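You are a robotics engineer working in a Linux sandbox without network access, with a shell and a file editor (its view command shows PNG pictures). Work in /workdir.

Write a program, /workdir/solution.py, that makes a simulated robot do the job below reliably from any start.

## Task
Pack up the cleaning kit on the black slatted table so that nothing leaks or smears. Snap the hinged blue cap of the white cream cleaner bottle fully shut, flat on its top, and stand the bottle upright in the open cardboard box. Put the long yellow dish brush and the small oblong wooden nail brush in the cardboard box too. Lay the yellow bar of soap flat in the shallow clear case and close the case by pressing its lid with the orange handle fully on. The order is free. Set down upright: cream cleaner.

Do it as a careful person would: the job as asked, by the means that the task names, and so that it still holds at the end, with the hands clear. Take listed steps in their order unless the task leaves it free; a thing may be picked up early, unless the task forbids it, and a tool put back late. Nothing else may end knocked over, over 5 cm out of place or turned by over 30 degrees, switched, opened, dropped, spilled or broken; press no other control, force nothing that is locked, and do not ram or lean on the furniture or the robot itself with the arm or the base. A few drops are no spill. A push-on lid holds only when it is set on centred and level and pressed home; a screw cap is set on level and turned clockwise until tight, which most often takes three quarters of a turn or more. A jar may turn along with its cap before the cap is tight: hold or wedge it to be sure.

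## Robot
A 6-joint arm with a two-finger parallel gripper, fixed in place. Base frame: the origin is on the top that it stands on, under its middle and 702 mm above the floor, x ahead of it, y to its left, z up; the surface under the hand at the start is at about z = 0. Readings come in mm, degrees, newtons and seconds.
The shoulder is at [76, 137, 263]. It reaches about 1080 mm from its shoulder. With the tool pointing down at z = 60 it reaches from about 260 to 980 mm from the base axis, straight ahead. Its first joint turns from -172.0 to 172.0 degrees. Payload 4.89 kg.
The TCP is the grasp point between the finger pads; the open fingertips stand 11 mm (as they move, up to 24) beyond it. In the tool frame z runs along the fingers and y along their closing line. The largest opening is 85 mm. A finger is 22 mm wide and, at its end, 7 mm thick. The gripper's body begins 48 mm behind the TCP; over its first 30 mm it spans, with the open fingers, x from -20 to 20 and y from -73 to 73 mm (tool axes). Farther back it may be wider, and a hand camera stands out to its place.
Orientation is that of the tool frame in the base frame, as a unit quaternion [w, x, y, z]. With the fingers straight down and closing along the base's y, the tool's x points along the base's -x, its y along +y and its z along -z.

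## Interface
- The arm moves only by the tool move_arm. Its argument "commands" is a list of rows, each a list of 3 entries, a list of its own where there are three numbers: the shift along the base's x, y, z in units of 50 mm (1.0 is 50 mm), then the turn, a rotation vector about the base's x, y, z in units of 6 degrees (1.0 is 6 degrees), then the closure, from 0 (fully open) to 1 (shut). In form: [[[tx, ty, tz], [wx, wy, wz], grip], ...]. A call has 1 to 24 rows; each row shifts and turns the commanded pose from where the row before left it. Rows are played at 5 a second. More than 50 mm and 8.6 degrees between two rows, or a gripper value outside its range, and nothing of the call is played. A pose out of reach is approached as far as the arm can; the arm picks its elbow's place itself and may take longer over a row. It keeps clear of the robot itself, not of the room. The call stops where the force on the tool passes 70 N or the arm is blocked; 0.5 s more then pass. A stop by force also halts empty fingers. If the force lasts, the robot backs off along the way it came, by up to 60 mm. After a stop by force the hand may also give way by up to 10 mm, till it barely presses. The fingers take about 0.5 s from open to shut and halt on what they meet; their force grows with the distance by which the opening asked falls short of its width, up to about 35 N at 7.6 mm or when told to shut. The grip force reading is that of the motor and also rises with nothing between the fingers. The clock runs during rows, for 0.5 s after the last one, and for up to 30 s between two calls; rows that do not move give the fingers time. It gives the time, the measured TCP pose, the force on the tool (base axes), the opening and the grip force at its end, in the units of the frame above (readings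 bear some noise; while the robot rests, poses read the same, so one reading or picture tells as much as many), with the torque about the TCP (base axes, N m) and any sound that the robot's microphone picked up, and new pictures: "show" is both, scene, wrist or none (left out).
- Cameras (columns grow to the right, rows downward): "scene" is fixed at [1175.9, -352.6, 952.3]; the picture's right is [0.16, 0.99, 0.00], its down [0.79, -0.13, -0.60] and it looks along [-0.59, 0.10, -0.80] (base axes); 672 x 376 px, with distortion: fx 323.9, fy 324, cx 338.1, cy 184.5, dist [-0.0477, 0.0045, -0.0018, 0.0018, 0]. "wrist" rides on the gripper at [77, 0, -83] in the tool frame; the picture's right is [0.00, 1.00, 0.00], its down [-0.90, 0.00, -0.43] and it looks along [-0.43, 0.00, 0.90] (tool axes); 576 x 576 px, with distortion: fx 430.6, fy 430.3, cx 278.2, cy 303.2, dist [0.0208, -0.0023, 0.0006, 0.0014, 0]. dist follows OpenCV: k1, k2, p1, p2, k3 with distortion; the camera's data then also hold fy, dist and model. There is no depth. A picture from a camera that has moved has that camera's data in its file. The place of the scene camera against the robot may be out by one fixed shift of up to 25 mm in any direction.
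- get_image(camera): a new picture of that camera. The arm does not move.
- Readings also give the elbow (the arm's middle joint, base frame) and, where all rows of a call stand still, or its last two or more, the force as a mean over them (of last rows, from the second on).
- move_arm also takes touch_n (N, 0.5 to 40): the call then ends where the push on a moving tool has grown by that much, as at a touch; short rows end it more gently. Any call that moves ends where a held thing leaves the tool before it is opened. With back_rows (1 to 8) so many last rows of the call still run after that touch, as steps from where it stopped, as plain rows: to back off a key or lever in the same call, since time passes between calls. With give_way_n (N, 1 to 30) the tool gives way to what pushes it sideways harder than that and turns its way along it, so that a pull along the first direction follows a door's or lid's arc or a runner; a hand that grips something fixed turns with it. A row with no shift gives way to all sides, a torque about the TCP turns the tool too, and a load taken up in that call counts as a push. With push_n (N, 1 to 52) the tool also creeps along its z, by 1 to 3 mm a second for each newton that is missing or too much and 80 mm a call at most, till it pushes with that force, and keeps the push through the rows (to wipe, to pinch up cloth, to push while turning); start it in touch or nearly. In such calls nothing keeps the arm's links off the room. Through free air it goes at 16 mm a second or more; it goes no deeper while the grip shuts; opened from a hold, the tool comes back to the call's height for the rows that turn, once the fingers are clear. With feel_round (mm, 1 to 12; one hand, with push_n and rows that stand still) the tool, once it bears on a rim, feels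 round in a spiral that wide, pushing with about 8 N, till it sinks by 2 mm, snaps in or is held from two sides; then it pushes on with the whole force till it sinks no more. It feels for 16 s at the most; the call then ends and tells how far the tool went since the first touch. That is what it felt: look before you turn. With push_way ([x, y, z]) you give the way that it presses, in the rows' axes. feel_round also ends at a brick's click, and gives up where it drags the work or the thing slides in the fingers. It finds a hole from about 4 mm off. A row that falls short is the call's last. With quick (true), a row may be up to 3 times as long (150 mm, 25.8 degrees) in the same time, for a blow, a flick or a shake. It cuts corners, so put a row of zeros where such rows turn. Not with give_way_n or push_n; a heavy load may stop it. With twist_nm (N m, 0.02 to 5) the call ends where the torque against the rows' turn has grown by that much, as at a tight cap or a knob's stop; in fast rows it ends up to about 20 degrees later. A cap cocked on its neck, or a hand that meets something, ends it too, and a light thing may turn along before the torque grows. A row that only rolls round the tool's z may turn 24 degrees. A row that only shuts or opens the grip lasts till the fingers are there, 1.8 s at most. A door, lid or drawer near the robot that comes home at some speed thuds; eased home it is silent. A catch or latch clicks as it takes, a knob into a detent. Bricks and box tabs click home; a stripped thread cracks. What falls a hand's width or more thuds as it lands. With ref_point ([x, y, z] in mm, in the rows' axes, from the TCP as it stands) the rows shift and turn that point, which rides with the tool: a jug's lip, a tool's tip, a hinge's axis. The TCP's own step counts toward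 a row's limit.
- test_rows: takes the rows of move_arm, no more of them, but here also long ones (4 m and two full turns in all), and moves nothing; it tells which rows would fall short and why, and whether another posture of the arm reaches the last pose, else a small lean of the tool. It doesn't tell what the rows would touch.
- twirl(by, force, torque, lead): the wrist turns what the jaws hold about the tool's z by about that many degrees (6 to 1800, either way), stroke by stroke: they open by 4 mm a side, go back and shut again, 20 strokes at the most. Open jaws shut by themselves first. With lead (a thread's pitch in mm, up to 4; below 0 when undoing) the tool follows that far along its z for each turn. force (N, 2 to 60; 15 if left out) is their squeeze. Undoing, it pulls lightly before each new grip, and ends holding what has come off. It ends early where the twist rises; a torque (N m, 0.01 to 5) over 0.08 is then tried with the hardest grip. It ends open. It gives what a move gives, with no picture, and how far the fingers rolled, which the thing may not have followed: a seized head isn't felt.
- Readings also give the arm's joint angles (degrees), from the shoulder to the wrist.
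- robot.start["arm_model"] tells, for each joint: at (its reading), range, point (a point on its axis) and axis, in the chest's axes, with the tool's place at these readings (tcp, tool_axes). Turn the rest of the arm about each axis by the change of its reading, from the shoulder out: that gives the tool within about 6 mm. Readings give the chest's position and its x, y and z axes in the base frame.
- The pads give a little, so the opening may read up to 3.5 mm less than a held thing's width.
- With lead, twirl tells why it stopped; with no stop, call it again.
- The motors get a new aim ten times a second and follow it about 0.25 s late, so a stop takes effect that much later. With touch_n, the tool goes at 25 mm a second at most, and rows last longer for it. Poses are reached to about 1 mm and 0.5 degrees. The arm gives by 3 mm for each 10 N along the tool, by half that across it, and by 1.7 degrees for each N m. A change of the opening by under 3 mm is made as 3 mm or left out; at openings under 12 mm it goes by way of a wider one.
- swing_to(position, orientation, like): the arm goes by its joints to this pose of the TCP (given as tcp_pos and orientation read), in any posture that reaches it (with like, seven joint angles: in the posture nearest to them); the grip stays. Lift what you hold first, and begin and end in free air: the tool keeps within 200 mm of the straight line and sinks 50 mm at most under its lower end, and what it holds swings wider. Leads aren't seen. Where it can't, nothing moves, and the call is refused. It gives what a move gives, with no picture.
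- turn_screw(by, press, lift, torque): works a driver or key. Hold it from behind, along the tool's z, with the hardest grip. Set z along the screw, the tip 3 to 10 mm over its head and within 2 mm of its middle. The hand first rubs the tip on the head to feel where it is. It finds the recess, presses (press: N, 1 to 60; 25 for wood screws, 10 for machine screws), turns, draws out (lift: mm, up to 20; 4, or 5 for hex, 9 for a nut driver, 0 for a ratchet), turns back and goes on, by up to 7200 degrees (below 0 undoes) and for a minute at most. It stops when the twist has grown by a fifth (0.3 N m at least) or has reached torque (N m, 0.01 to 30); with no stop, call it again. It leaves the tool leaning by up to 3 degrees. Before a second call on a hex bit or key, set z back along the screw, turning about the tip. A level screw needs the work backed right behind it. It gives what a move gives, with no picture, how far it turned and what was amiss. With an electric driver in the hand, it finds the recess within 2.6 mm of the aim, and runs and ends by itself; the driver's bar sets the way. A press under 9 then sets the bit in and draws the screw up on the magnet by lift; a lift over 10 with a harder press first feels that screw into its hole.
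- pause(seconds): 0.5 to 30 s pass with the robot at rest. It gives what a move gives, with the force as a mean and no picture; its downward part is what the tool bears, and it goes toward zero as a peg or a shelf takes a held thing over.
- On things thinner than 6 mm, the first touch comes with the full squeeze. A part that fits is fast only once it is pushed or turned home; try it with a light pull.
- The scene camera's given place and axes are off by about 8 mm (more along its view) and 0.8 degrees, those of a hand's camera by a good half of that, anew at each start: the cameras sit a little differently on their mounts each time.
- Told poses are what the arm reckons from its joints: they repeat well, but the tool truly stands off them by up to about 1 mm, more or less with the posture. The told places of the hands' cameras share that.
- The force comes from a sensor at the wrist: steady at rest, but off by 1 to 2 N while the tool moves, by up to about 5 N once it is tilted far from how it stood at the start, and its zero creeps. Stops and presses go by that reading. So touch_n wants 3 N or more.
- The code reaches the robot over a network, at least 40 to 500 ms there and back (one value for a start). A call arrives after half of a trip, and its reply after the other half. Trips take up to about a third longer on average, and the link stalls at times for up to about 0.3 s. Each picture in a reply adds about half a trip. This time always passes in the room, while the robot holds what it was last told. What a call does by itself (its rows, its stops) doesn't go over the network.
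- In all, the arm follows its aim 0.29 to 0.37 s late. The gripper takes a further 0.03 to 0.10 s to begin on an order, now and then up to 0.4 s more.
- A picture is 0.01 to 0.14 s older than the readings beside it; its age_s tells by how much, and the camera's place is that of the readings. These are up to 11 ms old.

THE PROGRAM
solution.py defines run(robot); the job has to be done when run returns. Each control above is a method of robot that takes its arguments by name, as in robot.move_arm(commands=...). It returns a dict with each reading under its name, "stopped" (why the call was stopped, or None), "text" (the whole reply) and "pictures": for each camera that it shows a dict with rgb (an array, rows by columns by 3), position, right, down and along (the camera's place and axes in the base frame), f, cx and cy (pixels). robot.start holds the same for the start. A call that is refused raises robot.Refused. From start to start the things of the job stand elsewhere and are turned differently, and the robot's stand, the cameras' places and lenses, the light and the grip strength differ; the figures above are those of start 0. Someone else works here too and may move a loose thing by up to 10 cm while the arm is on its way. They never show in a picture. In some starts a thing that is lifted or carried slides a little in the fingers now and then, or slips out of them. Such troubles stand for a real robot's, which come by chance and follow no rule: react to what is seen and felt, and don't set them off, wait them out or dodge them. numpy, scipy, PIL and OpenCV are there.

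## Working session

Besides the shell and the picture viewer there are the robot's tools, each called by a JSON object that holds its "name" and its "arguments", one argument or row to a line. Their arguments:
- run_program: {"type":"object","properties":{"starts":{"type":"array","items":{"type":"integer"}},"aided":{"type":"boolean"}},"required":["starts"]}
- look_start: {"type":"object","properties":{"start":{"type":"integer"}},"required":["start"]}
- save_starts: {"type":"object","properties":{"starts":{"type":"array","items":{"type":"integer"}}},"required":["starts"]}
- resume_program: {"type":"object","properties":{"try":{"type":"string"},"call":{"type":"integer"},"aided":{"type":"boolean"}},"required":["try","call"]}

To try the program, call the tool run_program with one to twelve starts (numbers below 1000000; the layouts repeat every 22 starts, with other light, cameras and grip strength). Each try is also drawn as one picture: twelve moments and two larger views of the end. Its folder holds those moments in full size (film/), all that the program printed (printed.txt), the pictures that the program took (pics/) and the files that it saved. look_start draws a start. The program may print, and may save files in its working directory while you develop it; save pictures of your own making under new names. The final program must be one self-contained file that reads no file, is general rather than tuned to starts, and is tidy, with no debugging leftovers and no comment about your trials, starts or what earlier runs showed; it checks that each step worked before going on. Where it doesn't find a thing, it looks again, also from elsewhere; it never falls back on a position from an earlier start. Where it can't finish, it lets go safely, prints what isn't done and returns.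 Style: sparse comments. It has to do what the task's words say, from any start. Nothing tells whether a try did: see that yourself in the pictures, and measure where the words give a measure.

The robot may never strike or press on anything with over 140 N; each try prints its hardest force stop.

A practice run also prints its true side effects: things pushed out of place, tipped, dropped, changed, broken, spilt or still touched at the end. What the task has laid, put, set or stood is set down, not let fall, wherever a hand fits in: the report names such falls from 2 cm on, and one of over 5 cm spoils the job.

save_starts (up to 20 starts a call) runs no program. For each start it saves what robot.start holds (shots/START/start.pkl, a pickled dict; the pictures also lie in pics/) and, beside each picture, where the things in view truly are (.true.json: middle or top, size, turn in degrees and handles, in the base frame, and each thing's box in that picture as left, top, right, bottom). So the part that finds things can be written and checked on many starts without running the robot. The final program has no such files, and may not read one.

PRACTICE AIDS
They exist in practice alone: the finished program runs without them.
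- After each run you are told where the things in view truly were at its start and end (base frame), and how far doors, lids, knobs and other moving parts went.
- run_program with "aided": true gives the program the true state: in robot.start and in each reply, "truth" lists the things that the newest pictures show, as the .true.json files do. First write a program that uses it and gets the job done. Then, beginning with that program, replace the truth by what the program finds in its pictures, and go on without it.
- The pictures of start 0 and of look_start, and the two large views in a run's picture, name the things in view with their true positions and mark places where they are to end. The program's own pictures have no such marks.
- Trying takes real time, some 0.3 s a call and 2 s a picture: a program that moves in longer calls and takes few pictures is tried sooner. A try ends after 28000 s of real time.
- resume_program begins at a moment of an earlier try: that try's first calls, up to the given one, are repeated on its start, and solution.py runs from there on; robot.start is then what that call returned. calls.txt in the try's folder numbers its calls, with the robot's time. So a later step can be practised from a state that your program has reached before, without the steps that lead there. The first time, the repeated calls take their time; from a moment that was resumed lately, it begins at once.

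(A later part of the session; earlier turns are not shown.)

```bash
cd /workdir/w; cat mk.sh; cat p1.py
```

```text
#!/bin/bash
cd /workdir/w; cat p1.py p2.py p3.py p4.py p5.py $1 > ../solution.py; python -m pyflakes ../solution.py 2>/dev/null | head; python -c "import ast;ast.parse(open('/workdir/solution.py').read())"; wc -l ../solution.py
"""Packs up the cleaning kit with the wrist camera, touch and sound.

Lengths are in mm, angles in degrees, forces in N, all in the base frame.
A pose is [x, y, z, yaw, pitch, roll]; with all angles 0 the fingers point down.
"""
import itertools
import math
from dataclasses import dataclass, replace

import cv2
import numpy as np
from scipy.optimize import least_squares, minimize
from scipy.spatial.transform import Rotation

UP = np.array([0.0, 0.0, 1.0])
DOWN = np.diag([-1.0, 1.0, -1.0])
SHOULDER = np.array([60.0, 0.0, 263.0])
UPPER_ARM, FOREARM, SIDE_STEP, WRIST_LINK, HAND = 425.0, 392.0, 134.0, 100.0, 242.0
CAMERA_AT = np.array([77.0, 0.0, -83.0])
CAMERA_TILT = 25.5


class Setback(Exception):
    """A step did not work out and may be tried again."""


# ---------------------------------------------------------------- geometry

def heading(yaw):
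    return np.array([math.cos(math.radians(yaw)), math.sin(math.radians(yaw)), 0.0])


def bearing(v):
    return math.degrees(math.atan2(v[1], v[0]))


def wrap(angle, period=360.0):
    return (angle + period / 2) % period - period / 2


def apart(a, b):
    return math.hypot(a[0] - b[0], a[1] - b[1])


def turned(yaw, pitch=0.0, roll=0.0):
    return Rotation.from_euler("ZYX", [yaw, pitch, roll], degrees=True).as_matrix()


def tool_axes(poses):
    return Rotation.from_euler("ZYX", np.asarray(poses, float)[..., 3:], degrees=True).as_matrix() @ DOWN


def unwound(poses):
    """The poses, each with its yaw on the turn of the last joint that is in range."""
    arm = posture(poses)
    poses[:, 3] += 360 * np.round((arm["first"] - arm["last"] - poses[:, 3]) / 360)
    return poses


def make_pose(point, yaw, pitch=0.0, roll=0.0):
    return unwound(np.array([[*point, yaw, pitch, roll]], float))[0]


def poses_from(points, axes):
    return unwound(np.column_stack([points, Rotation.from_matrix(axes @ DOWN).as_euler("ZYX", degrees=True)]))


def shifted(pose, by):
    return pose + np.array([*by, 0, 0, 0], float)


def at_height(pose, z):
    return shifted(pose, [0, 0, z - pose[2]])


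def posture(poses):
    """Elbow-up inverse kinematics; slack is how far the poses lie inside the arm's reach."""
    axes = tool_axes(poses)
    z = axes[:, :, 2]
    wrist = poses[:, :3] - HAND * z
    out = wrist - SHOULDER
    radius = np.maximum(np.hypot(out[:, 0], out[:, 1]), SIDE_STEP)
    first = np.arctan2(out[:, 1], out[:, 0]) - np.arcsin(SIDE_STEP / radius)
    ahead = np.stack([np.cos(first), np.sin(first), 0 * first], 1)
    left = np.cross(UP, ahead)
    link = np.cross(left, z)
    swing = np.linalg.norm(link, axis=1)
    link /= np.maximum(swing, 1e-6)[:, None]
    knuckle = wrist + WRIST_LINK * link
    s, h = ((knuckle - SHOULDER) * ahead).sum(1), knuckle[:, 2] - SHOULDER[2]
    span = np.hypot(s, h)
    rise = np.arctan2(h, s) + np.arccos(np.clip(
        (span ** 2 + UPPER_ARM ** 2 - FOREARM ** 2) / (2 * span * UPPER_ARM + 1e-6), -1, 1))
    elbow = SHOULDER + UPPER_ARM * (ahead * np.cos(rise)[:, None] + UP * np.sin(rise)[:, None])
    x = axes[:, :, 0]
    last = np.degrees(np.arctan2((np.cross(link, x) * z).sum(1), (link * x).sum(1)))
    slack = np.min([UPPER_ARM + FOREARM - 6 - span, s - 125, 3 * (169 - abs(last)), 300 * (swing - 0.3)], 0)
    return dict(axes=axes, wrist=wrist, knuckle=knuckle, fore=knuckle - SIDE_STEP * left, elbow=elbow,
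                first=np.degrees(first), last=last, slack=slack)


def between(a, b, shares):
    """Poses from a to b; long ways go round the base."""
    shares = np.asarray(shares, float)
    poses = a + (b - a) * shares[:, None]
    if apart(a, b) > 150:
        ra, rb = apart(a, SHOULDER), apart(b, SHOULDER)
        ta, tb = bearing(a[:3] - SHOULDER), bearing(b[:3] - SHOULDER)
        r, t = ra + (rb - ra) * shares, np.radians(ta + (tb - ta) * shares)
        poses[:, 0], poses[:, 1] = SHOULDER[0] + r * np.cos(t), SHOULDER[1] + r * np.sin(t)
    return poses


def sampled(waypoints, step=20.0):
    parts = [np.array(waypoints[:1])]
    for a, b in zip(waypoints, waypoints[1:]):
        n = 1 + int(max(np.linalg.norm(b[:3] - a[:3]), 2.5 * np.abs(b[3:] - a[3:]).max()) / step)
        parts.append(between(a, b, np.arange(1, n + 1) / n))
    return np.concatenate(parts)


def fingertip(opening):
    """How far the fingertips stand beyond the TCP."""
    return float(np.interp(opening, [0, 17, 38, 60, 85], [24.1, 24.4, 22.7, 19.0, 11.0]))


def hand_balls(opening):
    """Balls [x, y, z, radius] in the tool frame that cover the gripper and its camera."""
    half, tip = opening / 2, fingertip(opening)
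    balls = [[0, 0, z, 39] for z in range(-240, -90, 30)]
    balls += [[0, 0, -70, 24], [80, 0, -92, 22], [80, 0, -114, 22], [50, 0, -120, 16], [-42, 0, -85, 22]]
    for side in (-1, 1):
        balls += [[x, side * (half + 3), tip - back, 5] for x in (-7, 7) for back in (5, 15, 27)]
        balls += [[0, side * y, z, 19] for y, z in ((half + 12, tip - 48), (half / 2 + 34, tip - 68), (46 + half / 6, -72))]
    return np.array(balls, float)


def block(centre, yaw, size, bottom, top):
    """An upright obstacle: [x, y, z, yaw, half length, half width, half height]."""
    return [centre[0], centre[1], (bottom + top) / 2, yaw, size[0] / 2, size[1] / 2, (top - bottom) / 2]


STAND = [block((10, -35), 0, (276, 352), 62, 102), block((-90, -168), 0, (56, 56), 100, 1400),
         block((60, 0), 0, (150, 150), 0, 330)]


def gaps(points, radii, blocks, far=100.0):
    """Least distance, up to `far`, from the balls (poses x balls x 3) to each block, for each pose."""
    least = np.full((len(points), len(blocks) + 1), far)
    points = points.astype(np.float32)
    low, high = points.min(0) - radii[:, None] - far, points.max(0) + radii[:, None] + far
    for k, (x, y, z, yaw, *half) in enumerate(blocks):
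        c, s, _ = heading(yaw)
        extent = np.array([abs(c) * half[0] + abs(s) * half[1], abs(s) * half[0] + abs(c) * half[1], half[2]])
        near = ((low < [x, y, z] + extent) & (high > [x, y, z] - extent)).all(1)
        if near.any():
            dx, dy, dz = (points[:, near, i] - np.float32(v) for i, v in enumerate((x, y, z)))
            a, b, h = abs(c * dx + s * dy) - half[0], abs(c * dy - s * dx) - half[1], abs(dz) - half[2]
            distance = np.sqrt(np.maximum(a, 0) ** 2 + np.maximum(b, 0) ** 2 + np.maximum(h, 0) ** 2)
            distance += np.minimum(np.maximum(np.maximum(a, b), h), 0)
            least[:, k] = np.minimum((distance - radii[near]).min(1), far)
    return least


def clearances(poses, balls, blocks, far=100.0):
    """For each pose, the room between each block and the arm with its tool-frame balls; last, the reach to spare."""
    poses = np.atleast_2d(poses)
    arm = posture(poses)
    links = [arm[a] + (arm[b] - arm[a]) * t
             for a, b, n in (("wrist", "knuckle", 3), ("knuckle", "fore", 4), ("fore", "elbow", 9))
             for t in np.arange(1, n + 1) / n]
    points = np.concatenate([poses[:, None, :3] + balls[:, :3] @ arm["axes"].transpose(0, 2, 1), np.stack(links, 1)], 1)
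    room = gaps(points, np.concatenate([balls[:, 3], np.full(len(links), 43.0)]), blocks, far)
    room[:, -1] = np.where(arm["slack"] < 0, arm["slack"] - 50, far)
    return room


def drawn_in(pose):
    """The pose, moved along the line to the base just as far as the arm's reach asks."""
    out = heading(bearing(pose[:3] - SHOULDER)) * (1 if apart(pose, SHOULDER) > 550 else -1)
    tries = np.array([shifted(pose, -out * d) for d in range(0, 400, 10)])
    return tries[np.argmax(posture(tries)["slack"] > 3)]


def route(start, goal, balls, blocks, lowest):
    """The lowest way up, across and down that keeps clear, most so of tall things, and its least room."""
    margins = [80 if 150 < b[2] + b[6] < 300 else 25 for b in blocks] + [0]
    need = np.minimum(margins, clearances(np.array([start, goal]), balls, blocks).min(0) - 2)
    best = None
    for height, inward in itertools.product(range(0, 400, 20), (0, 60)):
        ends = [at_height(p, max(p[2], lowest + height)) for p in (start, goal)]
        ends = [drawn_in(shifted(p, -inward * (apart(p, SHOULDER) > 600) * heading(bearing(p[:3] - SHOULDER)))) for p in ends]
        way = [p for p, o in zip(ends, (start, goal)) if np.abs(p - o).max() > 0.1] + [goal]
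        room = clearances(sampled([start] + way), balls, blocks).min(0)
        lack = np.maximum(need - room, 0).sum() + 5 * np.maximum(np.minimum(need, 12) - room, 0).sum()
        if best is None or lack < best[0] - 3:
            best = lack, way, (room - np.minimum(need, 0)).min()
        if lack < 1:
            break
    return best[1:]


# ---------------------------------------------------------------- motion

class Arm:
    def __init__(self, robot):
        self.robot = robot
        self.closure = 0.0
        self.sounds = ""
        self.read(robot.start)

    def read(self, reply):
        self.reply = reply
        w, x, y, z = reply["orientation"]
        self.axes = Rotation.from_quat([x, y, z, w]).as_matrix()
        self.pose = poses_from([reply["tcp_pos"]], self.axes[None])[0]
        self.point = self.pose[:3]
        self.opening = reply["opening"]
        self.stopped = reply["stopped"]
        self.sounds += "".join(line for line in reply["text"].split("\n") if line.startswith("heard"))

    def play(self, steps, **options):
        """Plays steps [shift in mm, turn in degrees] until one of them is stopped."""
        rows = [[[float(v) / 50 for v in s[:3]], [float(v) / 6 for v in s[3:]], self.closure] for s in steps]
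        show = options.pop("show", None)
        while rows:
            now, rows = rows[:24], rows[24:]
            if show and not rows:
                options["show"] = show
            self.read(self.robot.move_arm(commands=now, **options))
            if self.stopped:
                return False
        return True

    def steps(self, waypoints, speed, ease):
        poses = [self.pose]
        for goal in waypoints:
            start = poses[-1]
            line = between(start, goal, np.linspace(0, 1, 9))
            length = 8 * np.linalg.norm(np.diff(line[:, :3], axis=0), axis=1).max()
            n = max(1, math.ceil(max(length, 5.8 * np.abs(goal[3:] - start[3:]).sum()) / speed))
            pace = [0.3, 0.7] + [1.0] * (n - 2) + [0.7, 0.3] if ease and n > 1 else [1.0] * n
            poses += list(between(start, goal, np.cumsum(pace) / sum(pace)))
        poses = np.array(poses)
        axes = tool_axes(poses)
        turns = Rotation.from_matrix(axes[1:] @ axes[:-1].transpose(0, 2, 1)).as_rotvec(degrees=True)
        return list(np.hstack([np.diff(poses[:, :3], axis=0), turns]))

    def move(self, *waypoints, speed=47.0, rest=0, **options):
        """Goes through the poses at up to `speed` mm a row; a stop on the way is a setback."""
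        steps = self.steps(waypoints, speed, ease=speed > 10) + [np.zeros(6)] * rest
        if not self.play(steps, **options):
            raise Setback(self.stopped)

    def settle(self, pose):
        """Takes out what is left between the pose reached and the pose wanted."""
        for _ in range(3):
            if np.linalg.norm(pose[:3] - self.point) < 0.5 and np.abs(pose[3:] - self.pose[3:]).max() < 0.25:
                break
            self.move(pose, speed=5.0, rest=1)

    def feel(self, *waypoints, force=3.0, speed=2.0):
        """Creeps through the poses and tells whether it touched something."""
        if self.play(self.steps(waypoints, speed, ease=False), touch_n=force):
            return False
        if "force" not in self.stopped:
            raise Setback(self.stopped)
        return True

    def set_opening(self, width):
        self.closure = float(np.interp(width, [0, 17.2, 25.6, 37.9, 60.1, 85.3], [1, 0.8, 0.7, 0.55, 0.3, 0]))
        self.play([np.zeros(6)] * 2)

    def force(self):
        """The mean force on the resting tool."""
        self.play([np.zeros(6)] * 3)
        return np.array(self.reply.get("mean force") or self.reply["wrist_force"], float)

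    def press(self, most):
        """Pushes down from a light touch until something snaps home; tells if it was heard and how far it sank."""
        start, zero, depth, self.sounds = self.pose, self.force()[2], 0.0, ""
        for _ in range(20):
            done = "snap" in self.sounds or "click" in self.sounds
            if not self.play([np.array([0, 0, -2.0, 0, 0, 0]), np.zeros(6)]):
                break
            depth += 2
            if done or self.reply["wrist_force"][2] - zero > most:
                break
        self.play([np.array([0, 0, min(depth, 30) / 4, 0, 0, 0])] * 4 + [np.zeros(6)])
        self.feel(shifted(start, [0, 0, -9]), speed=1.0)
        return "snap" in self.sounds or "click" in self.sounds, start[2] - self.point[2]
```

```bash
cd /workdir/w; cat p2.py p3.py
```

```text
# ---------------------------------------------------------------- camera

# hue from, hue to, least saturation, least chroma
COLOURS = dict(yellow=(40, 64, 0.3, 30), brown=(18, 42, 0.25, 7), wood=(22, 40, 0.27, 24),
               blue=(203, 245, 0.26, 16), orange=(-12, 22, 0.5, 45))


class View:
    """A wrist picture, freed of distortion, with the camera's corrected place."""

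    def __init__(self, reply, eye):
        picture = reply["pictures"]["wrist"]
        self.eye = eye
        self.told_at = np.array(picture["position"], float)
        self.told_axes = Rotation.from_matrix(np.array([picture[k] for k in ("right", "down", "along")]).T).as_matrix()
        self.focal = np.array([picture["f"], picture.get("fy", picture["f"])], float)
        self.middle = np.array([picture["cx"], picture["cy"]], float)
        lens = np.array([[self.focal[0], 0, self.middle[0]], [0, self.focal[1], self.middle[1]], [0, 0, 1]])
        rgb = np.ascontiguousarray(picture["rgb"], np.uint8)
        maps = cv2.initUndistortRectifyMap(lens, np.array(picture.get("dist", np.zeros(5)), float), None, lens,
                                           rgb.shape[1::-1], cv2.CV_32FC1)
        self.rgb = cv2.remap(rgb, *maps, cv2.INTER_CUBIC, borderMode=cv2.BORDER_REPLICATE)
        self.free = self.beside_fingers(reply["opening"])
        self.features = None
        self.update()

    def update(self):
        self.at = self.told_at + self.told_axes @ self.eye.mount[:3]
        self.axes = self.told_axes @ Rotation.from_rotvec(self.eye.mount[3:], degrees=True).as_matrix()
        self.masks = {}

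    def beside_fingers(self, opening):
        free = np.ones(self.rgb.shape[:2], np.uint8)
        half, tip, tilt = opening / 2, fingertip(opening), math.radians(CAMERA_TILT)
        axes = np.array([[0, 1, 0], [-math.cos(tilt), 0, -math.sin(tilt)], [-math.sin(tilt), 0, math.cos(tilt)]]).T
        profile = ((half - 5, tip + 5), (half + 13, tip + 5), (half - 5, tip - 60), (half + 24, tip - 60))
        for side in (-1, 1):
            q = (np.array([[x, side * y, z] for x in (-16, 16) for y, z in profile]) - CAMERA_AT) @ axes
            pixels = q[:, :2] / q[:, 2:] * self.focal + self.middle
            cv2.fillConvexPoly(free, cv2.convexHull(pixels.astype(np.int32)), 0)
        return free

    def balanced(self, blur=0.9):
        return cv2.GaussianBlur((self.rgb * self.eye.gain).astype(np.float32), (0, 0), blur)

    def mask(self, colour):
        if colour not in self.masks:
            hue, saturation, value = cv2.split(cv2.cvtColor(self.balanced(), cv2.COLOR_RGB2HSV))
            if colour == "white":
                mask = (saturation < 0.16) & (value > 80)
            else:
                low, high, least, chroma = COLOURS[colour]
                mask = ((hue - low) % 360 < high - low) & (saturation > least) & (saturation * value > chroma)
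                if colour == "yellow":
                    mask |= (self.rgb[..., :2].min(2) > 225) & (abs(hue - 60) < 25) & (saturation > 0.13)
            self.masks[colour] = mask.astype(np.uint8)
        return self.masks[colour]

    def project(self, points):
        q = (np.asarray(points, float) - self.at) @ self.axes
        return q[..., :2] / np.maximum(q[..., 2:], 10.0) * self.focal + self.middle

    def sight(self, pixels):
        """Lines of sight in the camera's own axes."""
        return np.column_stack([(pixels - self.middle) / self.focal, np.ones(len(pixels))])

    def silhouette(self, parts):
        """The pixels that convex parts, each given by its corners, cover."""
        canvas = np.zeros(self.free.shape, np.uint8)
        for part in parts:
            cv2.fillConvexPoly(canvas, cv2.convexHull(np.rint(self.project(part) * 16).astype(np.int32)), 1, shift=4)
        return canvas

    def sample(self, image, usable, points):
        """The image's values where a grid of points appears, and whether they are usable."""
        pixels = self.project(points).astype(np.float32)
        return (cv2.remap(np.asarray(image, np.float32), pixels, None, cv2.INTER_LINEAR),
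                cv2.remap(usable, pixels, None, cv2.INTER_NEAREST) > 0)


def crossing(at_a, ray_a, at_b, ray_b):
    """By how much pairs of rays miss each other, and how far along each they come closest."""
    normal = np.cross(ray_a, ray_b)
    size = np.linalg.norm(normal, axis=1) + 1e-9
    normal, gap = normal / size[:, None], at_b - at_a
    return ((gap * normal).sum(1), (np.cross(gap, ray_b) * normal).sum(1) / size,
            (np.cross(gap, ray_a) * normal).sum(1) / size)


class Eye:
    """The wrist camera's colour balance and its error of mounting, both learnt from its own pictures."""

    def __init__(self):
        self.mount = np.zeros(6)
        self.gain = np.ones(3)
        self.views = []
        self.pairs = []

    def take(self, reply):
        self.views.append(View(reply, self))
        return self.views[-1]

    def balance(self):
        pixels = np.concatenate([v.rgb[::4, ::4].reshape(-1, 3) for v in self.views]).astype(float)
        low, high = np.percentile(pixels.sum(1), [15, 50])
        table = pixels[(pixels.sum(1) >= low) & (pixels.sum(1) <= high)].mean(0)
        self.gain = 32 / np.maximum(table, 8)

    def match(self, a, b):
        if len(a.features[0]) < 2 or len(b.features[0]) < 2 or np.linalg.norm(a.at - b.at) < 60:
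            return
        distance = np.sqrt(np.maximum(2 - 2 * a.features[1] @ b.features[1].T, 0))
        nearest, two = distance.argmin(1), np.partition(distance, 1, axis=1)
        sure = (two[:, 0] < 0.8 * two[:, 1]) & (distance.argmin(0)[nearest] == np.arange(len(nearest)))
        sight_a, sight_b = a.sight(a.features[0][sure, :2]), b.sight(b.features[0][nearest[sure], :2])
        miss, far_a, far_b = crossing(a.at, sight_a @ a.axes.T, b.at, sight_b @ b.axes.T)
        z = a.at[2] + far_a * (sight_a @ a.axes[2])
        doubt = np.hypot(0.4, np.hypot(far_a, far_b) / 860 * np.maximum(1, a.features[0][sure, 2] / 4))
        for k in np.flatnonzero((abs(miss) < 20 + 0.02 * far_a) & (np.minimum(far_a, far_b) > 80) & (abs(z + 260) < 540)):
            self.pairs.append((a.told_at, a.told_axes, sight_a[k], b.told_at, b.told_axes, sight_b[k], doubt[k]))

    def calibrate(self):
        """Finds the mounting with which the rays to features seen twice meet."""
        sift = cv2.SIFT_create(nfeatures=1500, contrastThreshold=0.015, enable_precise_upscale=True)
        for k, view in enumerate(self.views):
            if view.features is None:
                grey = 255 * (cv2.cvtColor(view.rgb, cv2.COLOR_RGB2GRAY) / 255) ** 0.7
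                spots, codes = sift.detectAndCompute(grey.astype(np.uint8), view.free)
                codes = np.sqrt(codes / np.maximum(codes.sum(1, keepdims=True), 1)) if spots else None
                view.features = np.array([[*s.pt, s.size] for s in spots]), codes
                for other in self.views[:k][:30]:
                    self.match(other, view)
        if len(self.pairs) > 40:
            at_a, axes_a, sight_a, at_b, axes_b, sight_b, doubt = map(np.array, zip(*self.pairs))

            def errors(mount, scale):
                turn = Rotation.from_rotvec(mount[3:], degrees=True).as_matrix()
                miss = crossing(at_a + axes_a @ mount[:3], np.einsum("nij,nj->ni", axes_a @ turn, sight_a),
                                at_b + axes_b @ mount[:3], np.einsum("nij,nj->ni", axes_b @ turn, sight_b))[0] / doubt
                return np.append(np.sign(miss) * scale * np.sqrt(np.log1p((miss / scale) ** 2)),
                                 mount / [4, 4, 6, 0.4, 0.4, 0.4])

            for scale in (6, 3, 1.5, 1):
                self.mount = least_squares(errors, self.mount, x_scale=[1, 1, 1, 0.1, 0.1, 0.1], args=(scale,)).x
        for view in self.views:
            view.update()

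# ---------------------------------------------------------------- the things

BOX_INSIDE, BOX_OUTSIDE, BOX_FLOOR, BOX_TOP = (301, 181), (350, 230), 6.0, 130.0
CASE_SIZE, CASE_CORNER, CASE_FLOOR, CASE_TOP = (265, 155), 28.0, 4.0, 34.0
BOTTLE_SIZE, CAP_TOP, HINGE, FLIP_THICKNESS = (80, 46), 207.0, 19.5, 8.6
BAR, LID_TILT, PIVOT_ON_TABLE, PIVOT_ON_CASE = 26.2, 4.0, 14.0, 43.0
# level of the outline, its length, width, share of its rectangle and narrowest part that counts
LOOSE = {"soap": (15, 88, 58, 0.88, 26), "nail brush": (27, 97, 38, 0.92, 12), "dish brush": (20, 248, 45, 0.55, 7)}


@dataclass
class Spot:
    """Where a thing is; `swing` is the angle of the cap's flip lid."""
    x: float
    y: float
    yaw: float
    z: float = 0.0
    pitch: float = 0.0
    roll: float = 0.0
    swing: float = 0.0
    width: float = 0.0
    score: float = 0.0

    @property
    def point(self):
        return np.array([self.x, self.y, self.z])

    @property
    def axes(self):
        return turned(self.yaw, self.pitch, self.roll)

    def placed(self, points):
        return np.asarray(points, float) @ self.axes.T + self.point

    def local(self, points):
        return (np.asarray(points, float) - self.point) @ self.axes

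    def nudged(self, x=0.0, y=0.0, **more):
        """The spot, shifted along its own axes, with its other fields changed by so much."""
        x, y, _ = self.point + x * heading(self.yaw) + y * heading(self.yaw + 90)
        return replace(self, x=x, y=y, **{k: getattr(self, k) + v for k, v in more.items()})


def ring(a, b, z, squareness=2.0):
    t = np.linspace(0, 2 * np.pi, 24, endpoint=False)
    x, y = (np.sign(v) * np.abs(v) ** (2 / squareness) for v in (np.cos(t), np.sin(t)))
    return np.column_stack([a * x, b * y, np.full(len(t), z)])


def tube(*joints):
    """Convex pieces along a chain of balls [x, y, z, radius]."""
    ball = np.array([p for p in itertools.product((-1, 0, 1), repeat=3) if any(p)], float)
    ball /= np.linalg.norm(ball, axis=1, keepdims=True)
    return [np.vstack([ball * a[3] + a[:3], ball * b[3] + b[:3]]) for a, b in zip(joints, joints[1:])]


def cuboid(size, bottom, top):
    return np.array([[x * size[0] / 2, y * size[1] / 2, z] for x in (-1, 1) for y in (-1, 1) for z in (bottom, top)])


# The bottle's yaw points from its hinge across the cap, the dish brush's to its head.
# The lid's origin lies between the pivots of its handle, whose bar is on the -y side.
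SHAPES = {
    "soap": ("yellow", [np.vstack([ring(39, 22, 1, 3), ring(43, 28, 10, 3.5), ring(43, 28, 20, 3.5), ring(39, 22, 29, 3)])]),
    "nail brush": ("wood", [np.vstack([ring(47, 18, 21, 6), ring(47, 18, 31, 6), ring(44, 15, 34, 6)])]),
    "dish brush": ("yellow", tube([-115, 0, 6, 12], [-50, 0, 13, 12.5], [20, 0, 28, 8.5], [88, 0, 33, 10])
                   + [np.vstack([ring(20.5, 20.5, 23), ring(20.5, 20.5, 34)]) + [97, 0, 0]]),
    "bottle": ("blue", [np.vstack([ring(20, 20, 188), ring(20, 20, CAP_TOP - 1)])]),
    "body": ("white", [np.vstack([ring(22, 39, 5, 2.5), ring(23, 40, 100, 2.5), ring(22, 35, 150, 2.5), ring(20, 21, 186)])]),
    "box": ("brown", [np.vstack([cuboid((312, 192), 0, BOX_TOP), cuboid((344, 186), 45, 45), cuboid((304, 224), 45, 45)])]),
    "lid": ("orange", tube(*[[x, y, 0, 4.8] for x, y in zip((-90, -79, -66, -42, 42, 66, 79, 90), (0, 0, -19, -BAR, -BAR, -19, 0, 0))])
            + [cuboid((8, 18), -5, 5) + [x, 0, 0] for x in (-93.5, 93.5)]),
}
FLIP_LID = np.vstack([ring(20, 20, 0), ring(20, 20, FLIP_THICKNESS)]) + [HINGE, 0, 0]


def parts_of(name, spot):
    """The convex parts of the thing that have its colour."""
    parts = SHAPES[name][1]
    if name == "bottle":
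        parts = parts + [FLIP_LID @ turned(0, -spot.swing).T + [-HINGE, 0, CAP_TOP]]
    axes = spot.axes
    return [part @ axes.T + spot.point for part in parts]


def solids_of(name, spot):
    """The convex parts of the thing that hide what lies behind them."""
    if name == "lid":
        return [spot.placed(cuboid((278, 174), -14, 5))]
    if name == "case":
        return []
    return parts_of(name, spot) + (parts_of("body", spot) if name == "bottle" else [])


# ---------------------------------------------------------------- finding them

def level_grid(centre, reach, z, step):
    x, y = np.meshgrid(*[c + np.arange(-reach, reach + 0.01, step) for c in centre[:2]])
    return np.dstack([x, y, np.full(x.shape, z)])


def fuse(views, layers, grid):
    """The mean over the views on a grid, and how many of them see each cell."""
    total = count = 0
    for view, layer in zip(views, layers):
        values, seen = view.sample(*layer, grid)
        total, count = total + values * seen, count + seen
    return total / np.maximum(count, 1), count


def colour_map(views, colour, grid, hidden=()):
    return fuse(views, [(v.mask(colour), v.free & (1 - v.silhouette(hidden))) for v in views], grid)


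def disc(diameter):
    return cv2.getStructuringElement(cv2.MORPH_ELLIPSE, (int(diameter) | 1,) * 2)


def blobs(mask, grid, least):
    """Each patch as a spot whose yaw points to its wider end, with its length and its share of its rectangle."""
    step = grid[0, 1, 0] - grid[0, 0, 0]
    count, labels, stats, _ = cv2.connectedComponentsWithStats(mask.astype(np.uint8))
    for k in np.flatnonzero(stats[1:, cv2.CC_STAT_AREA] * step ** 2 > least) + 1:
        points = grid[labels == k]
        yaw = bearing(np.linalg.eigh(np.cov(points[:, :2].T))[1][:, 1])
        local = points @ turned(yaw)
        low, high = np.percentile(local, [0.2, 99.8], axis=0)
        length, width = (high - low + step)[:2]
        if (local[:, 0] < low[0] + 40).sum() > (local[:, 0] > high[0] - 40).sum():
            facing = yaw + 180
        else:
            facing = yaw
        x, y, _ = turned(yaw) @ (low + high) / 2
        yield Spot(x, y, wrap(facing), width=width), length, len(points) * step ** 2 / (length * width)


def agreement(name, views, spot, hidden=()):
    """The colour's share inside the thing's silhouettes less its share just outside them."""
    hit = area = halo = rim = 0
    for view in views:
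        free, mask = view.free & (1 - view.silhouette(hidden)), view.mask(SHAPES[name][0])
        shape = view.silhouette(parts_of(name, spot))
        around = (cv2.dilate(shape, disc(17)) - cv2.dilate(shape, disc(7))) & free
        hit, area = hit + np.count_nonzero(shape & free & mask), area + np.count_nonzero(shape & free)
        halo, rim = halo + np.count_nonzero(around & mask), rim + np.count_nonzero(around)
    return hit / area - halo / max(rim, 1) if area > 150 else 0.0


def fit_shape(name, views, guesses, hidden=(), **free):
    """Moves the best of the guesses until its silhouettes cover the colour; `free` gives fields and first steps."""
    layers = [(2.0 * v.mask(SHAPES[name][0]).astype(np.float32) - 1) * (v.free & (1 - v.silhouette(hidden))) for v in views]
    layers = [cv2.GaussianBlur(layer, (0, 0), 1.5) for layer in layers]

    def misfit(spot):
        parts = parts_of(name, spot)
        shapes = [v.silhouette(parts) for v in views]
        return -sum(cv2.mean(layer, shape)[0] * cv2.countNonZero(shape) for layer, shape in zip(layers, shapes))

    best, steps = min(guesses, key=misfit), np.vstack([np.zeros(len(free)), np.diag(list(free.values()))])
    for scale in (1.0, -0.3):
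        found = minimize(lambda p: misfit(best.nudged(**dict(zip(free, p)))), steps[0], method="Nelder-Mead",
                         options=dict(initial_simplex=steps * scale, xatol=0.08, fatol=np.inf, maxfev=400)).x
        best = best.nudged(**dict(zip(free, found)))
    return replace(best, score=agreement(name, views, best, hidden))


def best_of(spots, least):
    return max((s for s in spots if s.score > least), key=lambda s: s.score, default=None)


def find_loose(name, views, centre, reach, hidden=(), floor=0.0):
    level, length, width, fill, thinnest = LOOSE[name]
    step = 1.0 if reach < 300 else 2.0
    grid = level_grid(centre, reach, floor + level, step)
    mask = (colour_map(views, SHAPES[name][0], grid, hidden)[0] > 0.45).astype(np.uint8)
    mask = cv2.morphologyEx(mask, cv2.MORPH_CLOSE, disc(6 / step))
    if name == "dish brush":
        mask &= 1 - cv2.dilate(cv2.morphologyEx(mask, cv2.MORPH_OPEN, disc(53 / step)), disc(12 / step))
    mask = cv2.morphologyEx(mask, cv2.MORPH_OPEN, disc(thinnest / step))
    return best_of([replace(s, z=floor, score=1 - 2 * abs(long / length - 1) - abs(s.width / width - 1) - abs(share - fill))
                    for s, long, share in blobs(mask, grid, 1200)], 0.2)


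def find_box(views, centre, reach, hidden=()):
    grid = level_grid(centre, reach, BOX_TOP - 2, 4.0)
    mask = (colour_map(views, "brown", grid, hidden)[0] > 0.6).astype(np.uint8)
    patches = [s for s, _, _ in blobs(cv2.morphologyEx(mask, cv2.MORPH_CLOSE, disc(13)), grid, 15000)]
    return best_of([fit_shape("box", views, [replace(s, yaw=s.yaw + d) for d in range(0, 180, 15)], hidden, x=15, y=15, yaw=6)
                    for s in patches], 0.55)


def find_bottle(views, centre, reach, floor=0.0):
    grid = level_grid(centre, reach, floor + CAP_TOP - 4, 2.0)
    share, count = colour_map(views, "blue", grid)
    votes = cv2.GaussianBlur(((2 * share - 1) * count).astype(np.float32), (0, 0), 5)
    peaks = (votes == cv2.dilate(votes, disc(11))) & (votes > 0.1)
    found = []
    for x, y, _ in grid[peaks][np.argsort(-votes[peaks])][:3]:
        gaping = [Spot(x, y, yaw, floor, swing=swing) for yaw in range(0, 360, 20) for swing in (60, 110, 145)]
        found.append(fit_shape("bottle", views, gaping, x=4, y=4, yaw=12, swing=15))
        found.append(fit_shape("bottle", views, [Spot(x, y, 0, floor)], x=4, y=4))
    blue = lambda s: sum(np.sum(v.silhouette(parts_of("bottle", s)) * v.free * (2.0 * v.mask("blue") - 1)) for v in views)
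    best = max((s for s in found if s.score > 0.55 and (s.swing == 0 or 30 < s.swing < 160)), key=blue, default=None)
    if best and best.swing == 0:
        body = fit_shape("body", views, [replace(best, yaw=yaw) for yaw in range(0, 180, 10)], parts_of("bottle", best), yaw=5)
        best.yaw = body.yaw
    return best


def find_lid(views, centre, reach, z=PIVOT_ON_TABLE, roll=-LID_TILT):
    grid = level_grid(centre, reach, z, 2.0)
    mask = cv2.dilate((colour_map(views, "orange", grid)[0] > 0.3).astype(np.uint8), disc(5))
    found = []
    for patch, length, _ in blobs(mask, grid, 1500):
        if 130 < length < 250:
            guesses = [Spot(*(patch.point + heading(yaw + 90) * 11 + heading(yaw) * along)[:2], yaw, z, roll=roll)
                       for yaw in (patch.yaw, patch.yaw + 180) for along in range(-40, 41, 8)]
            found.append(fit_shape("lid", views, guesses, x=3, y=3, yaw=2))
    return best_of(found, 0.55)


def case_rim():
    """Points round the case's rim and their inward normals."""
    a, b = CASE_SIZE[0] / 2 - CASE_CORNER, CASE_SIZE[1] / 2 - CASE_CORNER
    quarter = [(x, b, 90) for x in np.arange(1.0, a, 2)] + [(a, y, 0) for y in np.arange(1.0, b, 2)]
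    quarter += [(a, b, t) for t in np.arange(5, 90, 10)]
    points = np.array([[x, y, CASE_TOP] + (CASE_CORNER - 0.2) * heading(t) for x, y, t in quarter])
    normals = -np.array([heading(t) for _, _, t in quarter])
    signs = [(x, y, 1) for x in (-1, 1) for y in (-1, 1)]
    return np.vstack([points * s for s in signs]), np.vstack([normals * s for s in signs])


def faint_lines(view, hidden):
    """The blue channel's fine detail, and where it is free of glare and of the gaps between the slats."""
    red, _, blue = cv2.split(view.balanced(0.6))
    detail = blue - cv2.GaussianBlur(cv2.morphologyEx(blue, cv2.MORPH_OPEN, disc(13)), (0, 0), 8)
    bright = (cv2.morphologyEx(red, cv2.MORPH_TOPHAT, disc(13)) > 50) & (red > 0.92 * blue)
    bright |= red > 135
    bright = cv2.dilate(cv2.morphologyEx(bright.astype(np.uint8), cv2.MORPH_OPEN, np.ones((2, 2))), disc(5))
    return np.clip(detail, -30, 70), view.free & (1 - view.silhouette(hidden)) & (1 - bright)


def rough_case(views, layers, centre, reach):
    step = 1.4
    grid = level_grid(centre, reach, CASE_TOP, step)
    detail, count = fuse(views, layers, grid)
    detail = np.where(count > 0, cv2.GaussianBlur(detail.astype(np.float32), (0, 0), 0.6), np.nan).astype(np.float32)
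    middle, best = (len(grid) - 1) / 2, Spot(0, 0, 0, score=-1)
    for yaw in np.arange(0, 180, 2.0):
        spin = cv2.getRotationMatrix2D((middle, middle), yaw, 1)
        image, score = cv2.warpAffine(detail, spin, detail.shape, borderValue=np.nan), 0
        for axis, side in itertools.product((0, 1), (-1, 1)):
            edge = np.nan_to_num(np.clip((image - np.roll(image, -2 * side, 1 - axis)) / 10, -1, 1))
            edge = cv2.blur(edge, (1, 9) if axis == 0 else (9, 1))
            span = int((CASE_SIZE[1 - axis] - 2 * CASE_CORNER) / step)
            edge = cv2.blur(cv2.dilate(edge, np.ones((1, 3) if axis == 0 else (3, 1))), (1, span) if axis == 0 else (span, 1))
            score = score + np.roll(edge, -side * round((CASE_SIZE[axis] / 2 - 0.7) / step), 1 - axis)
        _, top, _, cell = cv2.minMaxLoc(score)
        if top > best.score:
            x, y, _ = grid[0, 0] + step * (middle + turned(yaw) @ [cell[0] - middle, cell[1] - middle, 0])
            best = Spot(x, y, yaw, score=top)
    return best


def find_case(views, centre, reach, hidden=(), guess=None):
    """The clear case shows as little more than a thin bright line along its rim."""
    layers = [faint_lines(v, hidden) for v in views]
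    points, normals = case_rim()

    def contrast(pose, outside, inside):
        grid = Spot(*pose).placed([points - outside * normals, points + inside * normals])
        values, seen = map(np.array, zip(*[v.sample(*layer, grid) for v, layer in zip(views, layers)]))
        seen = seen.all(1)
        rise = np.tanh((values[:, 1] - values[:, 0]) / (10 * outside ** -0.7 + 6)) * seen
        return rise.sum(0) / np.maximum(seen.sum(0), 1), seen.any(0)

    rough = guess or rough_case(views, layers, centre, reach)
    pose = max(([rough.x + x, rough.y + y, rough.yaw + t] for x in (-2, 0, 2) for y in (-2, 0, 2) for t in (-1, 0, 1)),
               key=lambda p: contrast(p, 3.0, 1.2)[0].sum())
    for spans in ((3.0, 1.2), (0.9, 0.9)):
        pose = minimize(lambda p: -contrast(p, *spans)[0].sum(), pose, method="Nelder-Mead", options=dict(
            initial_simplex=np.vstack([pose, pose + np.diag([0.8, 0.8, 0.4])]), xatol=0.05, fatol=np.inf)).x
    line, seen = contrast(pose, 2.5, 1.1)
    sides = [line[seen & (normals[:, k] * s > 0.7)] for k in (0, 1) for s in (-1, 1)]
    sides = sorted(side.sum() / max(len(side), 25) for side in sides)
    return best_of([Spot(*pose, score=(sides[0] + sides[1]) / 2)], 0.25)
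```

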